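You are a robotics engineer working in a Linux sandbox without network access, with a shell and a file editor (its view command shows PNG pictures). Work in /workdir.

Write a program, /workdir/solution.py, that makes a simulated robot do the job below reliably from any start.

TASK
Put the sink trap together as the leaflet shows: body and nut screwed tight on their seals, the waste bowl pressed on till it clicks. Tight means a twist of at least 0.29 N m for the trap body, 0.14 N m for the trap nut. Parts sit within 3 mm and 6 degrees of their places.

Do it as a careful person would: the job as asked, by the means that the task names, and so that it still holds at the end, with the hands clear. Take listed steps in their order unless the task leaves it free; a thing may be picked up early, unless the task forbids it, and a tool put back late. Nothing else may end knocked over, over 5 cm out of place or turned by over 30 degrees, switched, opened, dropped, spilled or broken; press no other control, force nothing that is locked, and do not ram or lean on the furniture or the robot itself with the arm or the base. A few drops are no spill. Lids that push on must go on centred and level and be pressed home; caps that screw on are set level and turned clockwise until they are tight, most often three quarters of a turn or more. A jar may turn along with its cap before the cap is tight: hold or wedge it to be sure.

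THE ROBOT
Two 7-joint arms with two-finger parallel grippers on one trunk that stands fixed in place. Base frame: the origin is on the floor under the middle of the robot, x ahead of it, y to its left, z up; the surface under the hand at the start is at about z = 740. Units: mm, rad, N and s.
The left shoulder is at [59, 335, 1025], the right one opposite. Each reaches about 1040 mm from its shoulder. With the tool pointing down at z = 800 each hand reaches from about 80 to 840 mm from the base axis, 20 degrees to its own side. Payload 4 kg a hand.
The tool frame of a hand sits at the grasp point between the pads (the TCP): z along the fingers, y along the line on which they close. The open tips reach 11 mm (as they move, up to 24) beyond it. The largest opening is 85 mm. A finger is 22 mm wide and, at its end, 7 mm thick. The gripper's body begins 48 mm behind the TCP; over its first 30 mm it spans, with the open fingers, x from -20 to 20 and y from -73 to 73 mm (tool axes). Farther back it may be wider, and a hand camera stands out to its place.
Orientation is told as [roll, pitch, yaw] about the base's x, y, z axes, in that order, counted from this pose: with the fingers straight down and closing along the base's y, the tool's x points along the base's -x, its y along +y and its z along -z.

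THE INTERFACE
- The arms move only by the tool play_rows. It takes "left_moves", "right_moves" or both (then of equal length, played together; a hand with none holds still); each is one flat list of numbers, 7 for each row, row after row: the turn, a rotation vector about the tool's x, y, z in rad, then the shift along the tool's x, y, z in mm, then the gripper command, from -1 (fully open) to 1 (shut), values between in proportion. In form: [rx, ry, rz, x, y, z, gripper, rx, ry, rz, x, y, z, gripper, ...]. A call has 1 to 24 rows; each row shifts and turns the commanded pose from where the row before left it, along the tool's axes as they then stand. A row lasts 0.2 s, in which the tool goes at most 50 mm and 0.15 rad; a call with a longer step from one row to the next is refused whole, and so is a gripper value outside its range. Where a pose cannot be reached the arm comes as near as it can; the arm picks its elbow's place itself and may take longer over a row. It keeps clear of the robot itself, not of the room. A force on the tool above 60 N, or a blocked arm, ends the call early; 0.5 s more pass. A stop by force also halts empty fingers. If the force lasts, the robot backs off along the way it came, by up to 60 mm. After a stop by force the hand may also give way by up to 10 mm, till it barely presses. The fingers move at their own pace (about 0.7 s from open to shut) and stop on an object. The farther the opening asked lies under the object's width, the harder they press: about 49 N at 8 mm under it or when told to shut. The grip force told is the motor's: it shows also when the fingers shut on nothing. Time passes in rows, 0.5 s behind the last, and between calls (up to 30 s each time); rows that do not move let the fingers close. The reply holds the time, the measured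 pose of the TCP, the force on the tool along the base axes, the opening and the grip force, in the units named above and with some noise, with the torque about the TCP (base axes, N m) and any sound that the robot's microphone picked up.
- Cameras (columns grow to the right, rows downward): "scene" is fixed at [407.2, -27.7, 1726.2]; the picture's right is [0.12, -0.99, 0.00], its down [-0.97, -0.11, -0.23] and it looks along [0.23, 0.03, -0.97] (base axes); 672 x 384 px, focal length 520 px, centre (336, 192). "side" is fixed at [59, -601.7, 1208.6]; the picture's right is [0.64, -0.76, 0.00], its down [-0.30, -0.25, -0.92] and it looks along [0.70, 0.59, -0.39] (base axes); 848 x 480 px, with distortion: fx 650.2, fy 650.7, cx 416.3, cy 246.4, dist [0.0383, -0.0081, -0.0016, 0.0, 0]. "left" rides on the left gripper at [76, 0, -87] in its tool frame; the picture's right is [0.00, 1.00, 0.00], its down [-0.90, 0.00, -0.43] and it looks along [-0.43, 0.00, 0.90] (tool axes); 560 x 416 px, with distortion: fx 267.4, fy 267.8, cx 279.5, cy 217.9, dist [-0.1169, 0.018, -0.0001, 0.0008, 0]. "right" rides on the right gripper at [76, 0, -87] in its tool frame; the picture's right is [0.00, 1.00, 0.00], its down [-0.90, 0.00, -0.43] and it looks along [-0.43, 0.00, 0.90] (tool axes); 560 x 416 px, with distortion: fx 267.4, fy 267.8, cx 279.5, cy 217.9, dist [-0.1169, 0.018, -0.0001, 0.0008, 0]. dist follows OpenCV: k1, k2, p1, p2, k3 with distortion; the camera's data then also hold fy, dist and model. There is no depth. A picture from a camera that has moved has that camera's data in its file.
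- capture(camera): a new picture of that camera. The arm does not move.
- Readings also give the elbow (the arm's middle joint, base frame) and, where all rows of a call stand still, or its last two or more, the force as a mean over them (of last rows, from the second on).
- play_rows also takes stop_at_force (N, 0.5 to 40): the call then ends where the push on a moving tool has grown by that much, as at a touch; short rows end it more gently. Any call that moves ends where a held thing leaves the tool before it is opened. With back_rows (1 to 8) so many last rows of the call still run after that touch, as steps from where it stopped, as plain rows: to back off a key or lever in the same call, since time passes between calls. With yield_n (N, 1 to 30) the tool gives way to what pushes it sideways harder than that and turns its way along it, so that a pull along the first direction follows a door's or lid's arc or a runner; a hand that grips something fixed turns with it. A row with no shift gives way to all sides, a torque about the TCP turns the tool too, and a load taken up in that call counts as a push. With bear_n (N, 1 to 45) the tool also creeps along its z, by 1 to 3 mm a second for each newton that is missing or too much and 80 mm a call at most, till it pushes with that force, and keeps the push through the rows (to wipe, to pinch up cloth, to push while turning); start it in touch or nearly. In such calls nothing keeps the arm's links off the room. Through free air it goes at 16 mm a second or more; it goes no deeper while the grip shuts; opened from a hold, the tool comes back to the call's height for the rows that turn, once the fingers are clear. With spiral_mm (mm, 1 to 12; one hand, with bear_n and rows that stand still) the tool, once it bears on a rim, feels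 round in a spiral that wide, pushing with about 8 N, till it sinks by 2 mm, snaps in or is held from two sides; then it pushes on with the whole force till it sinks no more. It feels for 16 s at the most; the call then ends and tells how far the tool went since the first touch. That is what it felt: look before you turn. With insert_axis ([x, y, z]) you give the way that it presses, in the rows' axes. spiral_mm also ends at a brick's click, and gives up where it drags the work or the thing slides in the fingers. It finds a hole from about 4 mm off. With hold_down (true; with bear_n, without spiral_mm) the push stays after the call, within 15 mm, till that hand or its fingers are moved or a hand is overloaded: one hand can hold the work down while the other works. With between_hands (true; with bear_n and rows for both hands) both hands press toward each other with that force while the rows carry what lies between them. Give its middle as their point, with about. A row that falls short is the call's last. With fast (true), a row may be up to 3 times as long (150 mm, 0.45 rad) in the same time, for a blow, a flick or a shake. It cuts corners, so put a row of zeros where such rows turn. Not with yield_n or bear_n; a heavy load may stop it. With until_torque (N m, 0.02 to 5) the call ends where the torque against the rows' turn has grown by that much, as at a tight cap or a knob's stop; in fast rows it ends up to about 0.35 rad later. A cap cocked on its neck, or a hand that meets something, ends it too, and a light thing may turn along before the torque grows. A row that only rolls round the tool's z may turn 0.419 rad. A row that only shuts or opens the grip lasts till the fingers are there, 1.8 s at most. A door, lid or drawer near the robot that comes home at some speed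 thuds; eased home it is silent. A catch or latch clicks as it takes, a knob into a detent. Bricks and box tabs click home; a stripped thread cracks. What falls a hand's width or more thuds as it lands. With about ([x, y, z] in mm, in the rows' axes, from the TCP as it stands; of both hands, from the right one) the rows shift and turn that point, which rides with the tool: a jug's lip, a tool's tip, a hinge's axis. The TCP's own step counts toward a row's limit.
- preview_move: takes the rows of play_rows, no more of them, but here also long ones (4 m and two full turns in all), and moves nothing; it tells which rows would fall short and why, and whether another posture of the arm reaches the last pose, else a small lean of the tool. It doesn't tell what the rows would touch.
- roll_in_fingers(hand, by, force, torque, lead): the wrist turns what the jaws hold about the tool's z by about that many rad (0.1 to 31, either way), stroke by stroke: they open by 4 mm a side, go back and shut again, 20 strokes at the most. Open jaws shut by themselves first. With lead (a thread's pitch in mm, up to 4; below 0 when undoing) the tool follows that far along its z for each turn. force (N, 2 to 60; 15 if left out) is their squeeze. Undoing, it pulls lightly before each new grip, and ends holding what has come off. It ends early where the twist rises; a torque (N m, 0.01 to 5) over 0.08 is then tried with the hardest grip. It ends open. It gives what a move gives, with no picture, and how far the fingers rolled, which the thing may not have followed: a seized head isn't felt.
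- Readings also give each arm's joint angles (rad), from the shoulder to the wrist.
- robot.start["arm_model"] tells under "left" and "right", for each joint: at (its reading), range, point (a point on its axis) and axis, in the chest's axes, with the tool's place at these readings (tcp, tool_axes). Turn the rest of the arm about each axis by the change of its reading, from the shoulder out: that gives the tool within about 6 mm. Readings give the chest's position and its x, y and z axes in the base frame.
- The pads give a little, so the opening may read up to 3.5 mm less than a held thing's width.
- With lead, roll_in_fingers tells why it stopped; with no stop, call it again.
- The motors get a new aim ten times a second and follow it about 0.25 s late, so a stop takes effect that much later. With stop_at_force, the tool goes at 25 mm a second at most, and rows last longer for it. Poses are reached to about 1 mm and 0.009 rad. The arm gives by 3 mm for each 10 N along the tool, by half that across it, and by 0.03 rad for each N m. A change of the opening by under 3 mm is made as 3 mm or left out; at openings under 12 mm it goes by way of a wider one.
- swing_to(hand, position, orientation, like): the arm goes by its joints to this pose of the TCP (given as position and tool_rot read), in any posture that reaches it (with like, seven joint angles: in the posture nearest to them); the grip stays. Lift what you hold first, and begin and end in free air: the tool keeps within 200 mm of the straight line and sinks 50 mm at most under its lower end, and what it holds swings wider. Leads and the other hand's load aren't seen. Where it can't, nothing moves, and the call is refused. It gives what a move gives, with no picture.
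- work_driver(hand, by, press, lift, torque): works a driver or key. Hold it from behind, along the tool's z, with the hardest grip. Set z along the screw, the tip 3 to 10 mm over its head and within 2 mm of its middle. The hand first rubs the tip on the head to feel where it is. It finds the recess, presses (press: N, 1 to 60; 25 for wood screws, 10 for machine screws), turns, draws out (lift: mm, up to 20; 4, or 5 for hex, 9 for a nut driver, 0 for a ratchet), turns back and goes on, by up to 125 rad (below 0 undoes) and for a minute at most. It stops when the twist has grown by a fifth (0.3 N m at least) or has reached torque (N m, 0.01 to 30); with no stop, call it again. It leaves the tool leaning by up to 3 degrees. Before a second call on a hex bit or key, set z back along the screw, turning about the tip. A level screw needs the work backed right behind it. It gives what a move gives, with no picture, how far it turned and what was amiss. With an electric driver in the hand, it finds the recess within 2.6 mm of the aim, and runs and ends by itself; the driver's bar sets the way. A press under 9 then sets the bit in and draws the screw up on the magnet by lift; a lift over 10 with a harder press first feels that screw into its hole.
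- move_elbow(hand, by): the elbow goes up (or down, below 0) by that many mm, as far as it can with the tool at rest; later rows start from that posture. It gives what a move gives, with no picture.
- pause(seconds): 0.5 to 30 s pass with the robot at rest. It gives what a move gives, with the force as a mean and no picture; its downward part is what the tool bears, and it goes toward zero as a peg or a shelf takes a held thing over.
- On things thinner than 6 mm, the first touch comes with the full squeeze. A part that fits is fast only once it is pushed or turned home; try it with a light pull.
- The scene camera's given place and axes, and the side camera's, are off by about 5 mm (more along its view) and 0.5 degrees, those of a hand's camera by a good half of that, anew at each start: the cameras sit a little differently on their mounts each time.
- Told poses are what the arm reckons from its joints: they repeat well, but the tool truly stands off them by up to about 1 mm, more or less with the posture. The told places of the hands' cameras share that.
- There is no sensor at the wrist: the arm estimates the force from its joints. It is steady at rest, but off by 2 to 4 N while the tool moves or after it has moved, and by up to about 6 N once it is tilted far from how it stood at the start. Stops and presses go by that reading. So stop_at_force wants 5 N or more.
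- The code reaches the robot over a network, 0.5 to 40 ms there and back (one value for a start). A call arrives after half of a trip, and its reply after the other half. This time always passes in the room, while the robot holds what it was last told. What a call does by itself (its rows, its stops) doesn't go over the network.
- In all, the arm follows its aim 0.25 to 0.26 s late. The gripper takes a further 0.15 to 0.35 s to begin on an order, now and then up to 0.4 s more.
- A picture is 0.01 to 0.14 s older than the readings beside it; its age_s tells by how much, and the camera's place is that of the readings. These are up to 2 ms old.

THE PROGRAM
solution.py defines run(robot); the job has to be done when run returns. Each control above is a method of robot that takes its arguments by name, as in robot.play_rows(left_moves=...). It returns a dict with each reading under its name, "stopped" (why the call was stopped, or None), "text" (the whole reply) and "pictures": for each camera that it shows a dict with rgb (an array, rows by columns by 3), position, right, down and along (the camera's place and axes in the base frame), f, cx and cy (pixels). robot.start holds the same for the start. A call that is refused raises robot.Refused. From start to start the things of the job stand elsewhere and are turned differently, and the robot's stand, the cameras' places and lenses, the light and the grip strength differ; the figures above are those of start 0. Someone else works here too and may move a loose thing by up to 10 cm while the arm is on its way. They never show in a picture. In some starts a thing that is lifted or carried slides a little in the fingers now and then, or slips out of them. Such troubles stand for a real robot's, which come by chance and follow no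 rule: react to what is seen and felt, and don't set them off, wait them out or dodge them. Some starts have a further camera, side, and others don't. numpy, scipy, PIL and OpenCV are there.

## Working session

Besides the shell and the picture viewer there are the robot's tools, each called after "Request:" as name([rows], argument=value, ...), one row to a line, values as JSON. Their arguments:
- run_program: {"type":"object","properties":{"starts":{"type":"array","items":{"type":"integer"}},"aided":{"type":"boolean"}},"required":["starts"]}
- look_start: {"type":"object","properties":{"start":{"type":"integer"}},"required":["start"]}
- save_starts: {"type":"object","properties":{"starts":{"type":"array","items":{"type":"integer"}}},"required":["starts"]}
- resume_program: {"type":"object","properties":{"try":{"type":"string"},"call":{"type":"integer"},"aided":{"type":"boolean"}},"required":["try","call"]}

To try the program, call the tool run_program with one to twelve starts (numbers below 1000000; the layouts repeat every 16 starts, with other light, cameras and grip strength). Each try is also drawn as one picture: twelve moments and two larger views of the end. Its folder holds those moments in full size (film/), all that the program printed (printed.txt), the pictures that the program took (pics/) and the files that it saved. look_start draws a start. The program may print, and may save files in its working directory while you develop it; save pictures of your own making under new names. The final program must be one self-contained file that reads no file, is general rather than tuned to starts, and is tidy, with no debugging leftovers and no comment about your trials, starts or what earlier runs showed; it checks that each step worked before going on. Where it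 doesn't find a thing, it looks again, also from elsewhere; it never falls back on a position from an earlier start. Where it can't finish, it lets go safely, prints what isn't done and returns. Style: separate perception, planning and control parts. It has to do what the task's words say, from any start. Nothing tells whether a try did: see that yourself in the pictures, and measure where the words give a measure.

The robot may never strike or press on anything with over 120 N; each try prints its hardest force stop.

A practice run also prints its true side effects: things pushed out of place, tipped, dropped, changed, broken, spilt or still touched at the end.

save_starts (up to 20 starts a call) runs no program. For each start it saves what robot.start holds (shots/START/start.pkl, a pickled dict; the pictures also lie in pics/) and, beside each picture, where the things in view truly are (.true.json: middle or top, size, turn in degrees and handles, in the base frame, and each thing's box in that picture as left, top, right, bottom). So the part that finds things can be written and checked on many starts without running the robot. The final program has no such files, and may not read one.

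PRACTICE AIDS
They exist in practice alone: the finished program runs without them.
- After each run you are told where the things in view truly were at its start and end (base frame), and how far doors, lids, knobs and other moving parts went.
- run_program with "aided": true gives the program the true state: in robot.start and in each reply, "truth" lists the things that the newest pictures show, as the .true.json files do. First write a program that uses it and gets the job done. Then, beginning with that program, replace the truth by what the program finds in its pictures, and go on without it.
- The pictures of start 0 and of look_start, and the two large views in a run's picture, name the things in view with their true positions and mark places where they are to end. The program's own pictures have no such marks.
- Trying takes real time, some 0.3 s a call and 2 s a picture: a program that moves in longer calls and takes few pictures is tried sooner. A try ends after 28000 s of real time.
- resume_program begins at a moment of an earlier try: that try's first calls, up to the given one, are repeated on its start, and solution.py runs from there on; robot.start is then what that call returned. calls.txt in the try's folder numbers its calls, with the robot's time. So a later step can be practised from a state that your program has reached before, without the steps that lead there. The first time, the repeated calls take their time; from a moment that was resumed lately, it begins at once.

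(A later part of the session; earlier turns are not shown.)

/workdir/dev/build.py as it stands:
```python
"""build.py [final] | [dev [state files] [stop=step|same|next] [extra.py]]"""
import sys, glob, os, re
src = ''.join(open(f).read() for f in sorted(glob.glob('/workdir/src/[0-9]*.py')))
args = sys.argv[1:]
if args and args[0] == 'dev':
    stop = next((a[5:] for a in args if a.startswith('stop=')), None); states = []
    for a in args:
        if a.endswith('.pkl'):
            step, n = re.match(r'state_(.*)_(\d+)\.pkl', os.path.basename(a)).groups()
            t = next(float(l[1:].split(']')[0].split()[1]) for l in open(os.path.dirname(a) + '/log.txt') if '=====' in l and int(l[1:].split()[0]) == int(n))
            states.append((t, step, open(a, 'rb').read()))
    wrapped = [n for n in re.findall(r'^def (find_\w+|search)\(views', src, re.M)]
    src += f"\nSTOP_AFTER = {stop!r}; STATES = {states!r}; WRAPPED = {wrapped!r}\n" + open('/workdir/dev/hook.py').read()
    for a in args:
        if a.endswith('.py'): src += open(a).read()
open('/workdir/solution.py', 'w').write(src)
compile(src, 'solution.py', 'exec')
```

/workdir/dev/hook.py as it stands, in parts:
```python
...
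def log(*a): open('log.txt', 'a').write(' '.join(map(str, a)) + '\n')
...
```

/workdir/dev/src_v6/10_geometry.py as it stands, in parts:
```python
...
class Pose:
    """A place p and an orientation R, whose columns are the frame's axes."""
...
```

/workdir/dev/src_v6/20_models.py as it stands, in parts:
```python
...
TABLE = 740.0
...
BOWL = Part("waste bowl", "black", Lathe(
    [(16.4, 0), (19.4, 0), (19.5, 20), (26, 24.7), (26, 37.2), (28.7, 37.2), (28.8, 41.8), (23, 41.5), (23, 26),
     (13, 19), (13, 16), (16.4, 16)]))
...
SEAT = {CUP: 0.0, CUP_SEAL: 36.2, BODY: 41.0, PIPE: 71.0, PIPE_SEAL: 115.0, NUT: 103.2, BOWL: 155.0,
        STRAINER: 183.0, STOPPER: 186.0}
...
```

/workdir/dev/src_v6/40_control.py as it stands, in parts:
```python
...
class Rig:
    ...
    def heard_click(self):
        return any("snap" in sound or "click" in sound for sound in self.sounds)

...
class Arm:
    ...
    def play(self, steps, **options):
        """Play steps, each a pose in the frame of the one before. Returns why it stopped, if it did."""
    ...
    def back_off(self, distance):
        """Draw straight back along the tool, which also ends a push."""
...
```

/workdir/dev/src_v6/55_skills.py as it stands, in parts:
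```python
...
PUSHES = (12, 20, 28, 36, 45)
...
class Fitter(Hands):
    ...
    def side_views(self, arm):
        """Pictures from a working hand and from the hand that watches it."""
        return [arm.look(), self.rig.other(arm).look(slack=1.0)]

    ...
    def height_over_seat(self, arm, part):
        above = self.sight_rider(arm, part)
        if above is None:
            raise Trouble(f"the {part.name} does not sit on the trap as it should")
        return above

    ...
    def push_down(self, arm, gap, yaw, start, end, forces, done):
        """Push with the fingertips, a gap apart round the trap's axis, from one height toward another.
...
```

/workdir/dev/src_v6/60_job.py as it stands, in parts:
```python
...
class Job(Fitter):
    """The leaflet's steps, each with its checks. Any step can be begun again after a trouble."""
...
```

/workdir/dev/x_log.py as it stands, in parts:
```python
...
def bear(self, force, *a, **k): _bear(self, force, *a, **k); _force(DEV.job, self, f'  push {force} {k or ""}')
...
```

Request:
run_program(starts=[112,113,114,115,116,117,118,119,120,121,122,123])

```text
start 112: the program ran to its end; ended at 849 s after 471 calls; force stops 0; side effects: none; picture: runs/080_start112/film.png
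truly, at the start (base frame, mm): trap cup middle [624.0, -96.0, 767.0], turned -7.0 degrees; cup seal middle [598.0, 141.0, 754.0], turned -92.0 degrees; dip pipe middle [697.0, 123.0, 794.0], turned -92.0 degrees; pipe seal middle [602.0, 237.0, 755.0], turned -92.0 degrees; waste strainer middle [702.0, -248.0, 752.0], turned -96.0 degrees; waste stopper middle [597.0, -332.0, 760.0], turned -96.0 degrees; trap body middle [693.0, 217.0, 781.0], turned -92.0 degrees; trap nut middle [607.0, -236.0, 755.0], turned -96.0 degrees; waste bowl middle [693.0, -339.0, 765.0], turned -96.0 degrees; parts tray middle [650.0, -289.0, 746.0], turned -96.0 degrees; parts tray middle [648.0, 187.0, 746.0], turned -92.0 degrees
truly, at the end (base frame, mm): trap cup middle [420.0, 1.0, 767.0], turned -3.0 degrees; cup seal middle [421.0, 2.0, 779.0], turned -90.0 degrees; dip pipe middle [419.0, 2.0, 861.0], turned -98.0 degrees; pipe seal middle [420.0, 1.0, 858.0], turned -98.0 degrees; waste strainer middle [420.0, 2.0, 932.0], turned -96.0 degrees; waste stopper middle [420.0, 3.0, 943.0], turned -96.0 degrees; trap body middle [419.0, -12.0, 818.0], turned -92.0 degrees; trap nut middle [420.0, 1.0, 854.0], turned -108.0 degrees; waste bowl middle [419.0, 2.0, 916.0], turned -99.0 degrees; parts tray middle [650.0, -288.0, 746.0], turned -96.0 degrees; parts tray middle [648.0, 187.0, 746.0], turned -92.0 degrees
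The trap body is tight: 0.77 N m.
The trap nut is tight: 0.42 N m.
The trap is put together.

start 113: the program ran to its end; ended at 878 s after 502 calls; force stops 0; side effects: none; picture: runs/080_start113/film.png
truly, at the start (base frame, mm): trap cup middle [539.0, -64.0, 767.0], turned 4.0 degrees; cup seal middle [553.0, 78.0, 754.0], turned -86.0 degrees; dip pipe middle [654.0, 70.0, 794.0], turned -86.0 degrees; pipe seal middle [547.0, 173.0, 755.0], turned -86.0 degrees; waste strainer middle [633.0, -284.0, 752.0], turned -93.0 degrees; waste stopper middle [532.0, -372.0, 760.0], turned -93.0 degrees; trap body middle [639.0, 164.0, 781.0], turned -86.0 degrees; trap nut middle [537.0, -276.0, 755.0], turned -93.0 degrees; waste bowl middle [628.0, -376.0, 765.0], turned -93.0 degrees; parts tray middle [598.0, 129.0, 746.0], turned -86.0 degrees; parts tray middle [583.0, -327.0, 746.0], turned -93.0 degrees; leaflet middle [835.0, -124.0, 873.0], turned -86.0 degrees
truly, at the end (base frame, mm): trap cup middle [420.0, 1.0, 767.0], turned 4.0 degrees; cup seal middle [421.0, 0.0, 779.0], turned -86.0 degrees; dip pipe middle [420.0, 1.0, 861.0], turned -92.0 degrees; pipe seal middle [421.0, 1.0, 858.0], turned -92.0 degrees; waste strainer middle [421.0, 1.0, 932.0], turned -94.0 degrees; waste stopper middle [421.0, 2.0, 944.0], turned -96.0 degrees; trap body middle [421.0, -13.0, 818.0], turned -89.0 degrees; trap nut middle [420.0, 1.0, 854.0], turned -95.0 degrees; waste bowl middle [420.0, 1.0, 916.0], turned -99.0 degrees; parts tray middle [583.0, -327.0, 746.0], turned -93.0 degrees; parts tray middle [598.0, 129.0, 746.0], turned -86.0 degrees; leaflet middle [835.0, -124.0, 873.0], turned -86.0 degrees
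The trap body is tight: 0.55 N m.
The trap nut is tight: 0.53 N m.
The trap is put together.

start 114: the program ran to its end; ended at 868 s after 501 calls; force stops 0; side effects: none; picture: runs/080_start114/film.png
truly, at the start (base frame, mm): trap cup middle [598.0, -34.0, 767.0], turned -38.0 degrees; cup seal middle [579.0, 167.0, 754.0], turned -105.0 degrees; dip pipe middle [671.0, 127.0, 794.0], turned -105.0 degrees; pipe seal middle [604.0, 259.0, 755.0], turned -105.0 degrees; waste strainer middle [685.0, -195.0, 752.0], turned -83.0 degrees; waste stopper middle [602.0, -301.0, 760.0], turned -83.0 degrees; trap body middle [689.0, 220.0, 781.0], turned -105.0 degrees; trap nut middle [590.0, -206.0, 755.0], turned -83.0 degrees; waste bowl middle [697.0, -287.0, 765.0], turned -83.0 degrees; parts tray middle [644.0, -247.0, 746.0], turned -83.0 degrees; parts tray middle [638.0, 200.0, 746.0], turned -105.0 degrees
truly, at the end (base frame, mm): trap cup middle [421.0, 3.0, 767.0], turned -24.0 degrees; cup seal middle [422.0, 2.0, 779.0], turned -91.0 degrees; dip pipe middle [421.0, 3.0, 861.0], turned -109.0 degrees; pipe seal middle [421.0, 2.0, 858.0], turned -91.0 degrees; waste strainer middle [421.0, 3.0, 932.0], turned -81.0 degrees; waste stopper middle [421.0, 4.0, 942.0], turned -83.0 degrees; trap body middle [420.0, -11.0, 818.0], turned -94.0 degrees; trap nut middle [421.0, 3.0, 854.0], turned -85.0 degrees; waste bowl middle [421.0, 3.0, 916.0], turned -81.0 degrees; parts tray middle [639.0, 200.0, 746.0], turned -106.0 degrees; parts tray middle [644.0, -248.0, 746.0], turned -83.0 degrees
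The trap body is tight: 0.62 N m.
fit pipe seal: the pipe seal slipped out of the fingers
The trap nut is tight: 0.37 N m.
The trap is put together.

start 115: the program ran to its end; ended at 927 s after 526 calls; force stops 0; side effects: none; picture: runs/080_start115/film.png
truly, at the start (base frame, mm): trap cup middle [625.0, 40.0, 767.0], turned 70.0 degrees; cup seal middle [587.0, 227.0, 754.0], turned -90.0 degrees; dip pipe middle [687.0, 213.0, 794.0], turned -90.0 degrees; pipe seal middle [587.0, 323.0, 755.0], turned -90.0 degrees; waste strainer middle [683.0, -129.0, 752.0], turned -90.0 degrees; waste stopper middle [587.0, -223.0, 760.0], turned -90.0 degrees; trap body middle [679.0, 307.0, 781.0], turned -90.0 degrees; trap nut middle [587.0, -127.0, 755.0], turned -90.0 degrees; waste bowl middle [683.0, -221.0, 765.0], turned -90.0 degrees; parts tray middle [635.0, 275.0, 746.0], turned -90.0 degrees; parts tray middle [635.0, -175.0, 746.0], turned -90.0 degrees
truly, at the end (base frame, mm): trap cup middle [418.0, 0.0, 767.0], turned 70.0 degrees; cup seal middle [418.0, 1.0, 779.0], turned -92.0 degrees; dip pipe middle [417.0, 0.0, 861.0], turned -89.0 degrees; pipe seal middle [418.0, 0.0, 858.0], turned -89.0 degrees; waste strainer middle [418.0, 0.0, 932.0], turned -90.0 degrees; waste stopper middle [418.0, 1.0, 942.0], turned -85.0 degrees; trap body middle [418.0, -14.0, 818.0], turned -89.0 degrees; trap nut middle [418.0, 0.0, 854.0], turned -93.0 degrees; waste bowl middle [417.0, 0.0, 916.0], turned -85.0 degrees; parts tray middle [635.0, 275.0, 746.0], turned -90.0 degrees; parts tray middle [635.0, -175.0, 746.0], turned -90.0 degrees
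set out cup: the cup did not show clearly from all sides
The trap body is tight: 0.59 N m.
The trap nut is tight: 0.28 N m.
The trap is put together.

start 116: the program ran to its end; ended at 1070 s after 609 calls; force stops 0; side effects: none; picture: runs/080_start116/film.png
truly, at the start (base frame, mm): trap cup middle [622.0, 25.0, 767.0], turned -168.0 degrees; cup seal middle [619.0, 204.0, 754.0], turned -77.0 degrees; dip pipe middle [720.0, 213.0, 794.0], turned -77.0 degrees; pipe seal middle [598.0, 297.0, 755.0], turned -77.0 degrees; waste strainer middle [686.0, -174.0, 752.0], turned -91.0 degrees; waste stopper middle [589.0, -267.0, 760.0], turned -91.0 degrees; trap body middle [691.0, 303.0, 781.0], turned -77.0 degrees; trap nut middle [590.0, -171.0, 755.0], turned -91.0 degrees; waste bowl middle [685.0, -266.0, 765.0], turned -91.0 degrees; parts tray middle [638.0, -220.0, 746.0], turned -91.0 degrees; parts tray middle [655.0, 261.0, 746.0], turned -77.0 degrees
truly, at the end (base frame, mm): trap cup middle [424.0, -1.0, 767.0], turned -176.0 degrees; cup seal middle [424.0, -1.0, 779.0], turned -147.0 degrees; dip pipe middle [424.0, 0.0, 861.0], turned -74.0 degrees; pipe seal middle [424.0, -1.0, 858.0], turned -120.0 degrees; waste strainer middle [424.0, -1.0, 932.0], turned -91.0 degrees; waste stopper middle [424.0, 0.0, 942.0], turned -96.0 degrees; trap body middle [425.0, -14.0, 818.0], turned -88.0 degrees; trap nut middle [424.0, -1.0, 854.0], turned -90.0 degrees; waste bowl middle [424.0, 0.0, 916.0], turned -91.0 degrees; parts tray middle [638.0, -219.0, 746.0], turned -91.0 degrees; parts tray middle [654.0, 266.0, 746.0], turned -76.0 degrees
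fit cup seal: the cup seal slipped out of the fingers
fit cup seal: the jaws did not shut on the cup seal as they should
The trap body is tight: 0.68 N m.
fit pipe seal: the jaws did not shut on the pipe seal as they should
fit pipe seal: the pipe seal slipped out of the fingers
fit pipe seal: the jaws did not shut on the pipe seal as they should
fit pipe seal: the jaws did not shut on the pipe seal as they should
The trap nut is tight: 0.34 N m.
The trap is put together.

start 117: the program ran to its end; ended at 943 s after 530 calls; force stops 0; side effects: none; picture: runs/080_start117/film.png
truly, at the start (base frame, mm): trap cup middle [596.0, -35.0, 767.0], turned -6.0 degrees; cup seal middle [600.0, 167.0, 754.0], turned -86.0 degrees; dip pipe middle [700.0, 161.0, 794.0], turned -86.0 degrees; pipe seal middle [592.0, 263.0, 755.0], turned -86.0 degrees; waste strainer middle [687.0, -202.0, 752.0], turned -90.0 degrees; waste stopper middle [590.0, -295.0, 760.0], turned -90.0 degrees; trap body middle [685.0, 254.0, 781.0], turned -86.0 degrees; trap nut middle [591.0, -199.0, 755.0], turned -90.0 degrees; waste bowl middle [686.0, -294.0, 765.0], turned -90.0 degrees; parts tray middle [638.0, -248.0, 746.0], turned -90.0 degrees; parts tray middle [644.0, 219.0, 746.0], turned -86.0 degrees; leaflet middle [891.0, 137.0, 873.0], turned -83.0 degrees
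truly, at the end (base frame, mm): trap cup middle [418.0, -2.0, 767.0], turned -100.0 degrees; cup seal middle [418.0, -1.0, 779.0], turned -87.0 degrees; dip pipe middle [418.0, -1.0, 861.0], turned -87.0 degrees; pipe seal middle [418.0, -2.0, 858.0], turned -88.0 degrees; waste strainer middle [418.0, -1.0, 932.0], turned -91.0 degrees; waste stopper middle [418.0, -1.0, 942.0], turned -102.0 degrees; trap body middle [418.0, -15.0, 818.0], turned -90.0 degrees; trap nut middle [418.0, -2.0, 854.0], turned -91.0 degrees; waste bowl middle [418.0, -1.0, 916.0], turned -91.0 degrees; parts tray middle [638.0, -248.0, 746.0], turned -90.0 degrees; parts tray middle [644.0, 219.0, 746.0], turned -86.0 degrees
set out cup: the trap cup is no longer where it was
The trap body is tight: 0.57 N m.
The trap nut is tight: 0.27 N m.
fit stopper: the waste stopper does not sit in the fingers as it should
The trap is put together.

start 118: the program ran to its end; ended at 951 s after 522 calls; force stops 0; side effects: none; picture: runs/080_start118/film.png
truly, at the start (base frame, mm): trap cup middle [566.0, -140.0, 767.0], turned -15.0 degrees; cup seal middle [618.0, 75.0, 754.0], turned -78.0 degrees; dip pipe middle [719.0, 83.0, 794.0], turned -78.0 degrees; pipe seal middle [597.0, 169.0, 755.0], turned -78.0 degrees; waste strainer middle [687.0, -304.0, 752.0], turned -81.0 degrees; waste stopper middle [607.0, -412.0, 760.0], turned -81.0 degrees; trap body middle [690.0, 173.0, 781.0], turned -78.0 degrees; trap nut middle [592.0, -317.0, 755.0], turned -81.0 degrees; waste bowl middle [701.0, -395.0, 765.0], turned -81.0 degrees; parts tray middle [647.0, -357.0, 746.0], turned -81.0 degrees; parts tray middle [654.0, 132.0, 746.0], turned -78.0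 degrees
truly, at the end (base frame, mm): trap cup middle [419.0, 1.0, 767.0], turned -114.0 degrees; cup seal middle [419.0, 1.0, 779.0], turned -86.0 degrees; dip pipe middle [419.0, 1.0, 861.0], turned -80.0 degrees; pipe seal middle [419.0, 1.0, 858.0], turned -81.0 degrees; waste strainer middle [419.0, 1.0, 932.0], turned -81.0 degrees; waste stopper middle [419.0, 2.0, 942.0], turned -81.0 degrees; trap body middle [419.0, -13.0, 818.0], turned -89.0 degrees; trap nut middle [419.0, 1.0, 854.0], turned -93.0 degrees; waste bowl middle [419.0, 1.0, 916.0], turned 11.0 degrees; parts tray middle [647.0, -357.0, 746.0], turned -81.0 degrees; parts tray middle [654.0, 132.0, 746.0], turned -78.0 degrees
set out cup: the trap cup is no longer where it was
The trap body is tight: 0.53 N m.
The trap nut is tight: 0.44 N m.
fit bowl: the waste bowl is no longer where it was
The trap is put together.

start 119: the program ran to its end; ended at 864 s after 483 calls; force stops 0; side effects: none; picture: runs/080_start119/film.png
truly, at the start (base frame, mm): trap cup middle [543.0, 25.0, 767.0], turned -78.0 degrees; cup seal middle [598.0, 173.0, 754.0], turned -105.0 degrees; dip pipe middle [691.0, 134.0, 794.0], turned -105.0 degrees; pipe seal middle [622.0, 266.0, 755.0], turned -105.0 degrees; waste strainer middle [683.0, -179.0, 752.0], turned -90.0 degrees; waste stopper middle [587.0, -273.0, 760.0], turned -90.0 degrees; trap body middle [707.0, 228.0, 781.0], turned -105.0 degrees; trap nut middle [587.0, -177.0, 755.0], turned -90.0 degrees; waste bowl middle [683.0, -271.0, 765.0], turned -90.0 degrees; parts tray middle [635.0, -225.0, 746.0], turned -90.0 degrees; parts tray middle [656.0, 208.0, 746.0], turned -105.0 degrees
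truly, at the end (base frame, mm): trap cup middle [419.0, 1.0, 767.0], turned -61.0 degrees; cup seal middle [420.0, 1.0, 779.0], turned -87.0 degrees; dip pipe middle [419.0, 1.0, 861.0], turned -108.0 degrees; pipe seal middle [420.0, 1.0, 858.0], turned -109.0 degrees; waste strainer middle [419.0, 1.0, 932.0], turned -90.0 degrees; waste stopper middle [420.0, 2.0, 942.0], turned -90.0 degrees; trap body middle [419.0, -13.0, 818.0], turned -89.0 degrees; trap nut middle [419.0, 1.0, 854.0], turned -90.0 degrees; waste bowl middle [419.0, 1.0, 916.0], turned -91.0 degrees; parts tray middle [635.0, -225.0, 746.0], turned -90.0 degrees; parts tray middle [656.0, 207.0, 746.0], turned -105.0 degrees
The trap body is tight: 0.57 N m.
The trap nut is tight: 0.30 N m.
The trap is put together.

start 120: the program ran to its end; ended at 807 s after 454 calls; force stops 0; side effects: none; picture: runs/080_start120/film.png
truly, at the start (base frame, mm): trap cup middle [632.0, -28.0, 767.0], turned -149.0 degrees; cup seal middle [571.0, 191.0, 754.0], turned -109.0 degrees; dip pipe middle [661.0, 145.0, 794.0], turned -109.0 degrees; pipe seal middle [602.0, 282.0, 755.0], turned -109.0 degrees; waste strainer middle [678.0, -195.0, 752.0], turned -85.0 degrees; waste stopper middle [590.0, -297.0, 760.0], turned -85.0 degrees; trap body middle [684.0, 237.0, 781.0], turned -109.0 degrees; trap nut middle [583.0, -201.0, 755.0], turned -85.0 degrees; waste bowl middle [686.0, -287.0, 765.0], turned -85.0 degrees; parts tray middle [632.0, 221.0, 746.0], turned -109.0 degrees; parts tray middle [634.0, -245.0, 746.0], turned -85.0 degrees
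truly, at the end (base frame, mm): trap cup middle [422.0, 0.0, 767.0], turned -124.0 degrees; cup seal middle [422.0, 1.0, 779.0], turned -85.0 degrees; dip pipe middle [422.0, 1.0, 861.0], turned -108.0 degrees; pipe seal middle [422.0, 0.0, 858.0], turned -108.0 degrees; waste strainer middle [422.0, 1.0, 932.0], turned -85.0 degrees; waste stopper middle [423.0, 2.0, 942.0], turned -85.0 degrees; trap body middle [422.0, -13.0, 818.0], turned -87.0 degrees; trap nut middle [422.0, 0.0, 854.0], turned -86.0 degrees; waste bowl middle [422.0, 1.0, 916.0], turned -83.0 degrees; parts tray middle [632.0, 221.0, 746.0], turned -109.0 degrees; parts tray middle [634.0, -244.0, 746.0], turned -86.0 degrees
The trap body is tight: 0.55 N m.
The trap nut is tight: 0.39 N m.
The trap is put together.

start 121: the program ran to its end; ended at 911 s after 501 calls; force stops 0; side effects: none; picture: runs/080_start121/film.png
truly, at the start (base frame, mm): trap cup middle [587.0, 72.0, 767.0], turned 73.0 degrees; cup seal middle [547.0, 267.0, 754.0], turned -77.0 degrees; dip pipe middle [648.0, 276.0, 794.0], turned -77.0 degrees; pipe seal middle [526.0, 361.0, 755.0], turned -77.0 degrees; waste strainer middle [636.0, -116.0, 752.0], turned -97.0 degrees; waste stopper middle [529.0, -197.0, 760.0], turned -97.0 degrees; trap body middle [619.0, 366.0, 781.0], turned -77.0 degrees; trap nut middle [541.0, -102.0, 755.0], turned -97.0 degrees; waste bowl middle [625.0, -207.0, 765.0], turned -97.0 degrees; parts tray middle [583.0, 325.0, 746.0], turned -77.0 degrees; parts tray middle [583.0, -156.0, 746.0], turned -97.0 degrees
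truly, at the end (base frame, mm): trap cup middle [422.0, 2.0, 767.0], turned 62.0 degrees; cup seal middle [422.0, 3.0, 779.0], turned -91.0 degrees; dip pipe middle [422.0, 2.0, 861.0], turned -85.0 degrees; pipe seal middle [422.0, 2.0, 858.0], turned -3.0 degrees; waste strainer middle [421.0, 2.0, 932.0], turned -97.0 degrees; waste stopper middle [422.0, 3.0, 942.0], turned -97.0 degrees; trap body middle [421.0, -12.0, 818.0], turned -92.0 degrees; trap nut middle [422.0, 2.0, 854.0], turned -101.0 degrees; waste bowl middle [422.0, 2.0, 916.0], turned -99.0 degrees; parts tray middle [583.0, 325.0, 746.0], turned -77.0 degrees; parts tray middle [583.0, -156.0, 746.0], turned -97.0 degrees; leaflet middle [848.0, 158.0, 873.0], turned -83.0 degrees
The trap body is tight: 0.70 N m.
fit pipe seal: the pipe seal slipped out of the fingers
The trap nut is tight: 0.58 N m.
The trap is put together.

start 122: the program ran to its end; ended at 1199 s after 559 calls; force stops 0; side effects: trap bowl is still touched; trap nut does not stay where it was left; trap cup does not stay where it was left; trap bowl does not stay where it was left; trap body does not stay where it was left; trap pipe does not stay where it was left; picture: runs/080_start122/film.png
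truly, at the start (base frame, mm): trap cup middle [583.0, 48.0, 767.0], turned 84.0 degrees; cup seal middle [600.0, 189.0, 754.0], turned -98.0 degrees; dip pipe middle [697.0, 161.0, 794.0], turned -98.0 degrees; pipe seal middle [614.0, 284.0, 755.0], turned -98.0 degrees; waste strainer middle [682.0, -200.0, 752.0], turned -84.0 degrees; waste stopper middle [597.0, -304.0, 760.0], turned -84.0 degrees; trap body middle [703.0, 255.0, 781.0], turned -98.0 degrees; trap nut middle [587.0, -208.0, 755.0], turned -84.0 degrees; waste bowl middle [693.0, -291.0, 765.0], turned -84.0 degrees; parts tray middle [655.0, 229.0, 746.0], turned -98.0 degrees; parts tray middle [640.0, -251.0, 746.0], turned -84.0 degrees
truly, at the end (base frame, mm): trap cup middle [460.0, -245.0, 850.0], turned 89.0 degrees; cup seal middle [461.0, -244.0, 862.0], turned -95.0 degrees; dip pipe middle [460.0, -234.0, 944.0], turned -106.0 degrees; pipe seal middle [460.0, -235.0, 941.0], turned -105.0 degrees; waste strainer middle [682.0, -200.0, 752.0], turned -84.0 degrees; waste stopper middle [597.0, -304.0, 760.0], turned -84.0 degrees; trap body middle [459.0, -253.0, 902.0], turned -96.0 degrees; trap nut middle [460.0, -236.0, 937.0], turned -113.0 degrees; waste bowl middle [460.0, -227.0, 999.0], turned -78.0 degrees; parts tray middle [640.0, -251.0, 746.0], turned -84.0 degrees; parts tray middle [655.0, 229.0, 746.0], turned -98.0 degrees
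The trap body is tight: 0.55 N m.
The trap nut is tight: 0.41 N m.
fit bowl: the trap is not where it was
fit bowl: the trap is not where it was
fit bowl: the trap is not where it was
fit bowl: the trap is not where it was
fit bowl: the trap is not where it was
fit bowl: the trap is not where it was
fit bowl: the trap is not where it was
fit bowl: the trap is not where it was
Not done: fit bowl, fit strainer, fit stopper, stand clear

start 123: the program ran to its end; ended at 882 s after 493 calls; force stops 0; side effects: none; picture: runs/080_start123/film.png
truly, at the start (base frame, mm): trap cup middle [652.0, 49.0, 767.0], turned -21.0 degrees; cup seal middle [647.0, 170.0, 754.0], turned -95.0 degrees; dip pipe middle [745.0, 147.0, 794.0], turned -95.0 degrees; pipe seal middle [655.0, 265.0, 755.0], turned -95.0 degrees; waste strainer middle [738.0, -168.0, 752.0], turned -84.0 degrees; waste stopper middle [651.0, -271.0, 760.0], turned -84.0 degrees; trap body middle [746.0, 242.0, 781.0], turned -95.0 degrees; trap nut middle [642.0, -175.0, 755.0], turned -84.0 degrees; waste bowl middle [747.0, -259.0, 765.0], turned -84.0 degrees; parts tray middle [699.0, 213.0, 746.0], turned -95.0 degrees
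truly, at the end (base frame, mm): trap cup middle [419.0, -2.0, 767.0], turned -13.0 degrees; cup seal middle [419.0, -1.0, 779.0], turned -88.0 degrees; dip pipe middle [419.0, -2.0, 861.0], turned -90.0 degrees; pipe seal middle [419.0, -2.0, 858.0], turned -90.0 degrees; waste strainer middle [419.0, -2.0, 932.0], turned -83.0 degrees; waste stopper middle [420.0, -1.0, 942.0], turned -83.0 degrees; trap body middle [419.0, -16.0, 818.0], turned -90.0 degrees; trap nut middle [419.0, -2.0, 854.0], turned -85.0 degrees; waste bowl middle [419.0, -2.0, 916.0], turned -82.0 degrees; parts tray middle [694.0, -219.0, 746.0], turned -84.0 degrees; parts tray middle [699.0, 213.0, 746.0], turned -95.0 degrees
The trap body is tight: 0.68 N m.
The trap nut is tight: 0.42 N m.
The trap is put together.
```

View /workdir/runs/080_start122/film.png

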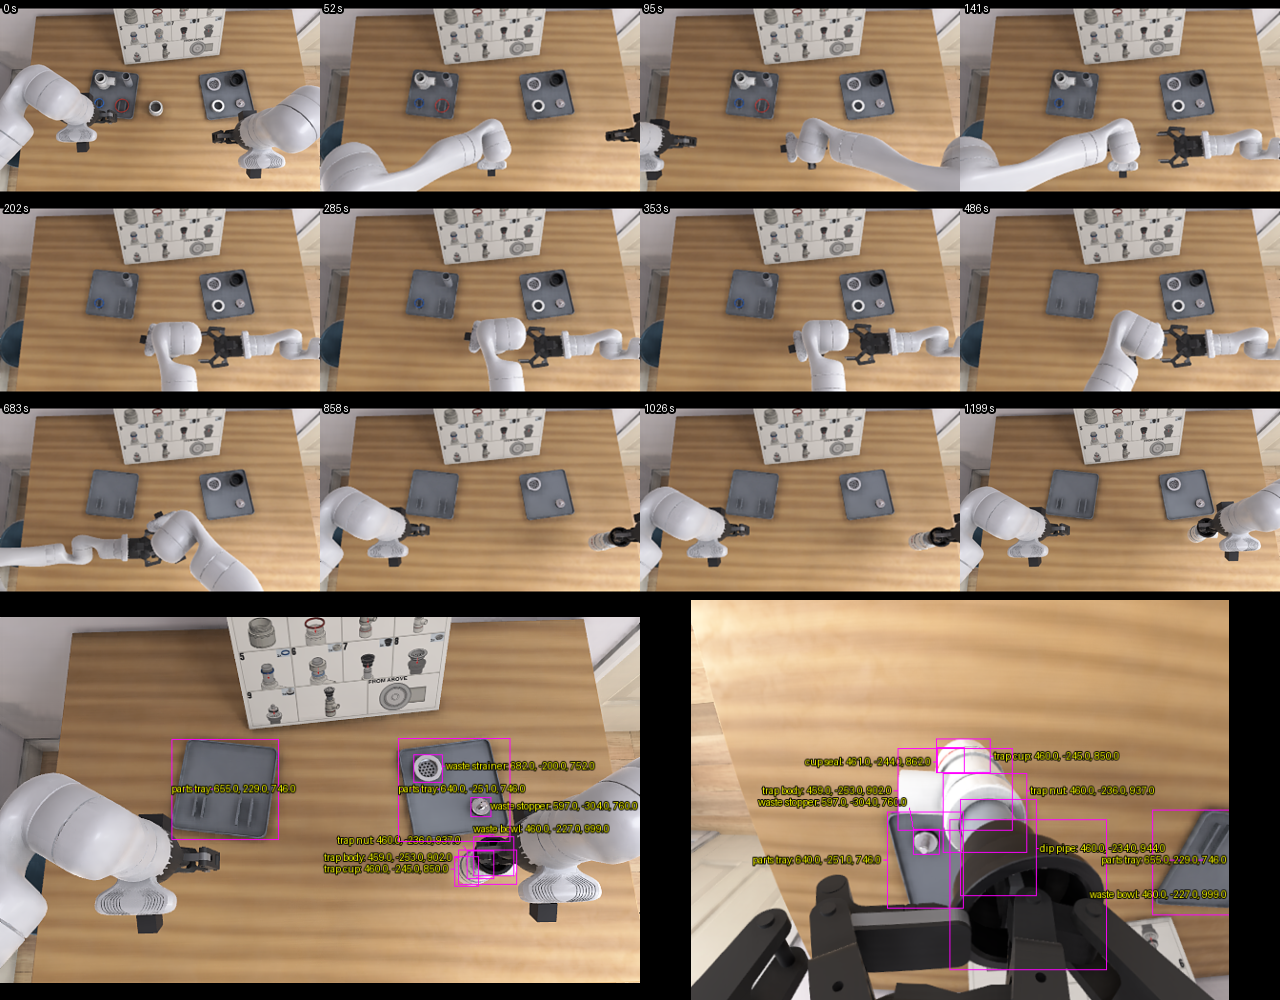

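```bash
cd /workdir; ls runs/080_start122 runs/080_start122/pics | head -20; sed -n '395,450p' runs/080_start122/calls.txt | cut -c1-260; cat dev/pics.py dev/mkstate.py
```

```text
runs/080_start122:
calls.txt
film
film.png
pics
printed.txt
solution.py

runs/080_start122/pics:
000_left.json
000_left.png
000_right.json
000_right.png
000_scene.json
000_scene.png
000_side.json
000_side.png
007_left.json
007_left.png
009_right.json
395 735.4 s capture
396 735.4 s capture
397 737.7 s play_rows
398 738.6 s play_rows
399 739.3 s play_rows
400 740.1 s play_rows
401 741.8 s play_rows
402 744.5 s play_rows
403 746.0 s play_rows
404 748.6 s play_rows
405 751.1 s play_rows
406 752.7 s play_rows
407 753.8 s play_rows
408 753.8 s capture
409 753.9 s capture
410 755.0 s capture
411 755.0 s capture
412 769.5 s play_rows
413 770.8 s play_rows
414 774.8 s play_rows
415 776.8 s play_rows
416 780.0 s swing_to
417 782.6 s play_rows
418 782.7 s capture
419 784.6 s play_rows
420 784.7 s capture
421 786.4 s play_rows
422 786.5 s capture
423 801.5 s play_rows
424 805.1 s swing_to
425 806.9 s play_rows
426 810.9 s play_rows
427 810.9 s capture
428 811.0 s capture
429 812.8 s capture
430 812.9 s capture
431 827.2 s play_rows
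432 827.9 s play_rows
433 831.9 s play_rows
434 833.6 s play_rows
435 837.2 s swing_to
436 839.8 s play_rows
437 839.9 s capture
438 841.8 s play_rows
439 841.8 s capture
440 843.6 s play_rows
441 843.6 s capture
442 858.2 s play_rows
443 861.8 s swing_to
444 863.7 s play_rows
445 867.7 s play_rows
446 867.7 s capture
447 867.8 s capture
448 869.5 s capture
449 869.5 s capture
450 883.7 s play_rows
"""pics.py run n... : crops of the program's own pictures round the top of the trap"""
exec(open('/workdir/dev/vt.py').read())
def loadpic(run, n):
    f = glob.glob(f'/workdir/runs/{run}/pics/{int(n):03d}_*.png')[0]; d = json.load(open(f[:-4] + '.json'))
    d['rgb'] = cv2.imread(f)[:, :, ::-1].copy(); v = View(d); v.raw = d['rgb']; v.tag = os.path.basename(f)[:-4]; return v
if __name__ == '__main__':
    ims = []; z = 880; r = 60; cols = 6
    for a in sys.argv[1:]:
        if '_' in a: run = a; continue
        if a[0] == 'z': z = float(a[1:]); continue
        if a[0] == 'r': r = float(a[1:]); continue
        v = loadpic(run, a); c = v.project(np.array([420., 0, z]))
        ims.append(label(draw(v, [], box=(c[0] - r, c[1] - r, 2 * r, 2 * r), s=130 / r), run[-3:] + ' ' + v.tag))
    mosaic(ims, cols)
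"""mkstate.py run call step nfitted [on] : a resume state for a run that had no dev hook (loose parts from the shots' truth)"""
import sys; A = sys.argv[1:]
exec(open('/workdir/dev/off.py').read())
run, call, step, nf = A[0], int(A[1]), A[2], int(A[3]); lay = int(run.split('start')[1]) % 16
truth = {}
for f in glob.glob(f'/workdir/shots/{lay}/pics/*.true.json'):
    d = json.load(open(f)); d = d if isinstance(d, list) else next(v for v in d.values() if isinstance(v, list))
    truth.update({t['name']: t for t in d})
loose = {p.name: (truth_pose(truth[p.name]).pose.p, truth_pose(truth[p.name]).pose.R) for p in PARTS[nf:]}
base = upright(*[float(a) for a in A[4].split(',')], TABLE, -np.pi / 2)
if 'on' in A: loose[PARTS[nf].name] = (base.p + (assembly(tuple(PARTS[:nf])).height - 2) * UP, np.eye(3))
M = mountings(run); t = next(float(l.split()[1]) for l in open(f'/workdir/runs/{run}/calls.txt') if l.split()[0] == str(call))
pickle.dump(dict(loose=loose, mislaid={}, fitted=[p.name for p in PARTS[:nf]], base=(base.p, base.R), mount=[M['left'], M['right']], vice=None, n=call), open(f'/workdir/runs/{run}/state_{step}_{call}.pkl', 'wb'))
open(f'/workdir/runs/{run}/log.txt', 'a').write(f'[{call:3d} {t:6.1f}] ===== {step}\n'); print(t, M)
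```

```bash
cd /workdir && sed -n '372,396p' runs/080_start122/calls.txt | tr '\n' ';'; ls runs/080_start122/pics | grep -E "^(38|39|40|41).*png"; python3 dev/pics.py 080_start122 z915 r90 388 389 395 396 408 409; grep -n "BOWL = " -A14 src/20_models.py
```

```text
372 703.6 s play_rows;373 707.3 s play_rows;374 707.3 s capture;375 708.2 s play_rows;376 709.7 s play_rows;377 710.5 s play_rows;378 712.1 s play_rows;379 713.7 s play_rows;380 717.3 s play_rows;381 720.8 s play_rows;382 720.9 s capture;383 720.9 s capture;384 723.5 s play_rows;385 724.2 s play_rows;386 724.2 s capture;387 724.3 s capture;388 727.1 s play_rows;389 727.9 s play_rows;390 727.9 s capture;391 728.0 s capture;392 732.2 s play_rows;393 733.8 s play_rows;394 735.3 s play_rows;395 735.4 s capture;396 735.4 s capture;383_right.png
384_left.png
410_right.png
411_left.png
415_right.png
132:BOWL = Part("waste bowl", "black", Lathe(
133-    [(16.4, 0), (19.4, 0), (19.5, 20), (26, 24.7), (26, 37.2), (28.7, 37.2), (28.8, 41.8), (23, 41.5), (23, 26),
134-     (13, 19), (13, 16), (16.4, 16)]))
135-STRAINER = Part("waste strainer", "steel", Lathe(
136-    [(0, 0), (21, 0), (22, 14.8), (29.4, 14.8), (29.4, 16.3), (21.2, 17), (20, 3), (0, 3)]))
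137-STOPPER = Part("waste stopper", "steel", Lathe(
138-    [(0, 0), (18.8, 0), (18.4, 9.8), (6.5, 12), (6.8, 29.8), (5.3, 31.8), (0, 31.8)]))
139-PARTS = [CUP, CUP_SEAL, BODY, PIPE, PIPE_SEAL, NUT, BOWL, STRAINER, STOPPER]
140-SEALS = (CUP_SEAL, PIPE_SEAL)
141-
142-# Height of each part's foot above the table in the finished trap.
143-SEAT = {CUP: 0.0, CUP_SEAL: 36.2, BODY: 41.0, PIPE: 71.0, PIPE_SEAL: 115.0, NUT: 103.2, BOWL: 155.0,
144-        STRAINER: 183.0, STOPPER: 186.0}
145-# The tilt at which a part lies on its side, and the tilt from which it safely rights itself.
146-SIDE_TILT = {CUP: 1.57, CUP_SEAL: 1.57, BODY: 1.64, PIPE: 1.57, PIPE_SEAL: 1.57, NUT: 1.57, BOWL: 1.33,Traceback (most recent call last):
  File "/workdir/dev/pics.py", line 12, in <module>
    v = loadpic(run, a); c = v.project(np.array([420., 0, z]))
  File "/workdir/dev/pics.py", line 4, in loadpic
    f = glob.glob(f'/workdir/runs/{run}/pics/{int(n):03d}_*.png')[0]; d = json.load(open(f[:-4] + '.json'))
        ~~~~~~~~~~~~~~~~~~~~~~~~~~~~~~~~~~~~~~~~~~~~~~~~~~~~~~~~~^^^
IndexError: list index out of range
```

```bash
cd /workdir && python3 dev/mkstate.py 080_start122 394 fit_bowl 6 420,0 on && cat > dev/x_bowl.py <<'EOF'

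def _run(robot):
    job = Job(robot); arm = job.right; b = job.bench; rig = job.rig
    top = TABLE + SEAT[BOWL] + BOWL.height
    log('start', robot.start['text'][:900])
    job.height_over_seat(arm, BOWL)
    def done():
        job.side_views(arm); return rig.heard_click()
    if not job.push_down(arm, 45.0, 0.0, top + 6, top - 2, PUSHES[1:], done):
        arm.play([Pose([0, 0, 0.5])] * 5)
    job.side_views(arm)
    arm.back_off(30)
    job.side_views(arm)
EOF
python3 dev/build.py dev runs/080_start122/state_fit_bowl_394.pkl dev/x_log.py dev/x_bowl.py; cat runs/080_start122/pics/410_right.json | head -c 900
```

```text
735.3 {'left': array([-0.32, -1.45, -4.47, -0.  , -0.  , -0.  ]), 'right': array([ 0.21,  0.34,  3.04, -0.  , -0.  , -0.  ])}
{"position": [342.8, 0.0, 1030.1], "right": [0.0013, 1.0, 0.0069], "down": [0.9019, -0.0042, 0.4319], "along": [0.4319, 0.0056, -0.9019], "f": 267.4, "cx": 279.5, "cy": 217.9, "fy": 267.8, "dist": [-0.1169, 0.018, -0.0001, 0.0008, 0], "model": "radial", "age_s": 0.074}
```

Request:
resume_program(try="080_start122", call=394, aided=true)

```text
start 122: the program ran to its end; ended at 752 s after 21 calls; force stops 0; side effects: none; picture: runs/081_start122/film.png
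truly, at the start (base frame, mm): trap cup middle [583.0, 48.0, 767.0], turned 84.0 degrees; cup seal middle [600.0, 189.0, 754.0], turned -98.0 degrees; dip pipe middle [697.0, 161.0, 794.0], turned -98.0 degrees; pipe seal middle [614.0, 284.0, 755.0], turned -98.0 degrees; waste strainer middle [682.0, -200.0, 752.0], turned -84.0 degrees; waste stopper middle [597.0, -304.0, 760.0], turned -84.0 degrees; trap body middle [703.0, 255.0, 781.0], turned -98.0 degrees; trap nut middle [587.0, -208.0, 755.0], turned -84.0 degrees; waste bowl middle [693.0, -291.0, 765.0], turned -84.0 degrees; parts tray middle [655.0, 229.0, 746.0], turned -98.0 degrees; parts tray middle [640.0, -251.0, 746.0], turned -84.0 degrees
truly, at the end (base frame, mm): trap cup middle [421.0, 2.0, 767.0], turned 89.0 degrees; cup seal middle [422.0, 1.0, 779.0], turned -95.0 degrees; dip pipe middle [421.0, 2.0, 861.0], turned -106.0 degrees; pipe seal middle [422.0, 2.0, 858.0], turned -105.0 degrees; waste strainer middle [682.0, -200.0, 752.0], turned -84.0 degrees; waste stopper middle [597.0, -304.0, 760.0], turned -84.0 degrees; trap body middle [420.0, -11.0, 818.0], turned -96.0 degrees; trap nut middle [421.0, 2.0, 854.0], turned -113.0 degrees; waste bowl middle [421.0, 2.0, 916.0], turned -78.0 degrees; parts tray middle [655.0, 229.0, 746.0], turned -98.0 degrees; parts tray middle [640.0, -251.0, 746.0], turned -84.0 degrees; parts tray middle [460.0, 335.0, 506.0], turned -90.0 degrees
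```

```bash
cd /workdir; r=$(ls runs | tail -1); cut -c1-220 runs/$r/log.txt; cut -c1-230 runs/$r/moves.txt
```

```text
start t: 735.3
left_position: [419.2, 114.9, 860.8]
left_tool_rot: [-0.014, 1.426, 1.558]
left_wrist_force: [-0.3, -0.2, 0.8]
left_wrist_torque: [0.2, 0.0, 0.33]
left_finger_gap: 85.1
left_grip_force: 0.0
left_joint angles: [-0.887, 1.436, -0.927, 2.042, -0.649, 0.606, 2.566]
left_elbow: [317.2, 658.0, 1086.0]
right_position: [420.6, 1.8, 971.7]
right_tool_rot: [-0.007, 0.003, 0.004]
right_wrist_force: [1.8, 0.9, -0.9]
right_wrist_torque: [-0.23, 0.11, 0.04]
right_finger_gap: 76.5
right_grip_force: 0.1
right_joint angles: [0.305, 0.607, -0.749, 1.431, 0.421, 1.274, 2.054]
right_elbow: [288.0, -266.1, 1372.9]
right joints allow a turn about the tool's z of: [6.283, -1.571]
chest position: [-0.1, 0.2, 1024.8]
chest axes: [[1.0, 0.0, 0.0], [0.0, 1.0, 0.0], [0.0, 0.0, 1.0]]
[396  735.3]   and_rider 395r,396l 1.0s: trap 0.53 [420.5   1.9 739.8] tilt0.0 sp-96 err[-0.5  0.9 -0.2] tt0 || bowl 0.62 [420.7   2.2 896.1] tilt0.1 err[-0.4  0.2  0. ] tt0
@  rider waste bowl [0.15, 0.27, 6.23] tilt 0.1 to -133 above 1.3 true [421.0, 2.0, 917.0] 0
@    push 20 {'rows': 10} pos [421.1, 2.9, 960.4] tips 27.59 F [-2.0, -2.5, 23.6] gap 44.5
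@    push 28 {'rows': 10} pos [420.9, 3.3, 960.3] tips 27.49 F [-1.4, -3.4, 28.4] gap 44.5
   ! [407  749.1] play r n10 {'bear_n': 36} [420.9, 3.2, 959.3] [-0.002, -0.01, -0.002] F[-2.2, -4.7, 35.8] T-0.13 g44.5  heard: snap
@    push 36 {'rows': 10} pos [420.9, 3.2, 959.3] tips 26.49 F [-2.2, -4.7, 35.8] gap 44.5
   ! [412  750.7] play r n5  [420.9, 3.1, 959.8] [0.005, -0.005, -0.002] F[0.2, 0.7, 2.2] T-0.04 g42.4 stopped in row 2 (right hand): the held thing left the tool; the commanded pose is now the measured one 
real 37 cpu 2 pics 12
  T trap cup [421.0, 2.0, 767.0] [740.0, 794.0] tilt 0
  T cup seal [422.0, 1.0, 779.0] [776.0, 781.0] tilt 0
  T trap body [420.0, -11.0, 818.0] [781.0, 855.0] tilt 0
  T dip pipe [421.0, 2.0, 861.0] [811.0, 911.0] tilt 0
  T pipe seal [422.0, 2.0, 858.0] [855.0, 861.0] tilt 0
  T trap nut [421.0, 2.0, 854.0] [843.0, 865.0] tilt 0
  T waste bowl [421.0, 2.0, 916.0] [895.0, 937.0] tilt 0
  T waste strainer [682.0, -200.0, 752.0] [744.0, 761.0] tilt 0
  T waste stopper [597.0, -304.0, 760.0] [744.0, 776.0] tilt 0
[397  737.8] play r n1  [420.6, 1.8, 971.2] [-0.007, 0.003, 0.004] F[1.8, 0.9, -0.9] T0.05 g45.6   j[0.305, 0.609, -0.749, 1.431, 0.421, 1.274, 2.054]
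[398  738.8] play r n2  [420.9, 1.7, 964.0] [0.002, 0.003, -0.007] F[0.9, 0.1, 0.8] T-0.13 g45.6   j[0.3, 0.613, -0.747, 1.449, 0.421, 1.246, 2.046]
[399  739.5] play r n1  [420.9, 1.9, 965.4] [0.002, 0.003, -0.005] F[-0.1, 0.1, 1.0] T-0.12 g45.6   j[0.298, 0.611, -0.747, 1.449, 0.419, 1.248, 2.046]
[400  741.2] play r n4 {'stop_at_force': 8.0} [421.0, 1.8, 960.5] [0.0, 0.003, -0.005] F[0.5, 1.0, 2.9] T-0.04 g45.6 stopped in row 4 (right hand): the force on the tool changed by as much as was asked; the commanded pose now l  j
[401  743.7] play r n10 {'bear_n': 20} [421.1, 2.9, 960.4] [-0.002, -0.009, -0.002] F[-2.0, -2.5, 23.6] T-0.1 g44.5   j[0.307, 0.613, -0.742, 1.461, 0.433, 1.23, 2.039]
[404  746.4] play r n10 {'bear_n': 28} [420.9, 3.3, 960.3] [0.0, -0.01, -0.002] F[-1.4, -3.4, 28.4] T-0.05 g44.5   j[0.309, 0.613, -0.742, 1.463, 0.435, 1.229, 2.035]
[407  749.1] play r n10 {'bear_n': 36} [420.9, 3.2, 959.3] [-0.002, -0.01, -0.002] F[-2.2, -4.7, 35.8] T-0.13 g44.5  heard: snap j[0.311, 0.614, -0.74, 1.461, 0.436, 1.229, 2.035]
[412  750.7] play r n5  [420.9, 3.1, 959.8] [0.005, -0.005, -0.002] F[0.2, 0.7, 2.2] T-0.04 g42.4 stopped in row 2 (right hand): the held thing left the tool; the commanded pose is now the measured one  j[0.3, 0.613, -0.747, 1.464
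[413  752.0] play r n4  [421.0, 2.8, 988.3] [-0.002, -0.005, -0.002] F[1.2, 0.8, -0.3] T-0.07 g45.1   j[0.304, 0.59, -0.757, 1.403, 0.412, 1.307, 2.058]
```

```bash
cd /workdir && python3 dev/mkstate.py 080_start122 401 fit_bowl 6 420,0 on && cat > dev/x_bowl.py <<'EOF'

def _run(robot):
    job = Job(robot); arm = job.right; b = job.bench; rig = job.rig
    log('start', robot.start['text'][:1200])
    arm.opening = 45.0
    for f in PUSHES[1:]:
        arm.bear(f, rows=10)
        if rig.heard_click(): break
    job.side_views(arm)
    arm.back_off(30)
    job.side_views(arm)
EOF
python3 dev/build.py dev runs/080_start122/state_fit_bowl_401.pkl dev/x_log.py dev/x_bowl.py
```

```text
741.8 {'left': array([-0.32, -1.45, -4.47, -0.  , -0.  , -0.  ]), 'right': array([ 0.21,  0.34,  3.04, -0.  , -0.  , -0.  ])}
```

Request:
resume_program(try="080_start122", call=401, aided=true)

```text
start 122: the program ran to its end; ended at 754 s after 10 calls; force stops 0; side effects: trap bowl is still touched; picture: runs/082_start122/film.png
truly, at the start (base frame, mm): trap cup middle [583.0, 48.0, 767.0], turned 84.0 degrees; cup seal middle [600.0, 189.0, 754.0], turned -98.0 degrees; dip pipe middle [697.0, 161.0, 794.0], turned -98.0 degrees; pipe seal middle [614.0, 284.0, 755.0], turned -98.0 degrees; waste strainer middle [682.0, -200.0, 752.0], turned -84.0 degrees; waste stopper middle [597.0, -304.0, 760.0], turned -84.0 degrees; trap body middle [703.0, 255.0, 781.0], turned -98.0 degrees; trap nut middle [587.0, -208.0, 755.0], turned -84.0 degrees; waste bowl middle [693.0, -291.0, 765.0], turned -84.0 degrees; parts tray middle [655.0, 229.0, 746.0], turned -98.0 degrees; parts tray middle [640.0, -251.0, 746.0], turned -84.0 degrees
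truly, at the end (base frame, mm): trap cup middle [424.0, 15.0, 768.0], turned 92.0 degrees; cup seal middle [425.0, 14.0, 779.0], turned -92.0 degrees; dip pipe middle [427.0, 13.0, 862.0], turned -103.0 degrees; waste strainer middle [682.0, -200.0, 752.0], turned -84.0 degrees; waste stopper middle [597.0, -304.0, 760.0], turned -84.0 degrees; trap body middle [425.0, 0.0, 819.0], turned -93.0 degrees; trap nut middle [427.0, 13.0, 855.0], turned -110.0 degrees; waste bowl middle [425.0, 38.0, 948.0], turned -78.0 degrees; parts tray middle [655.0, 229.0, 746.0], turned -98.0 degrees; parts tray middle [640.0, -251.0, 746.0], turned -84.0 degrees; parts tray middle [460.0, 335.0, 506.0], turned -90.0 degrees
```

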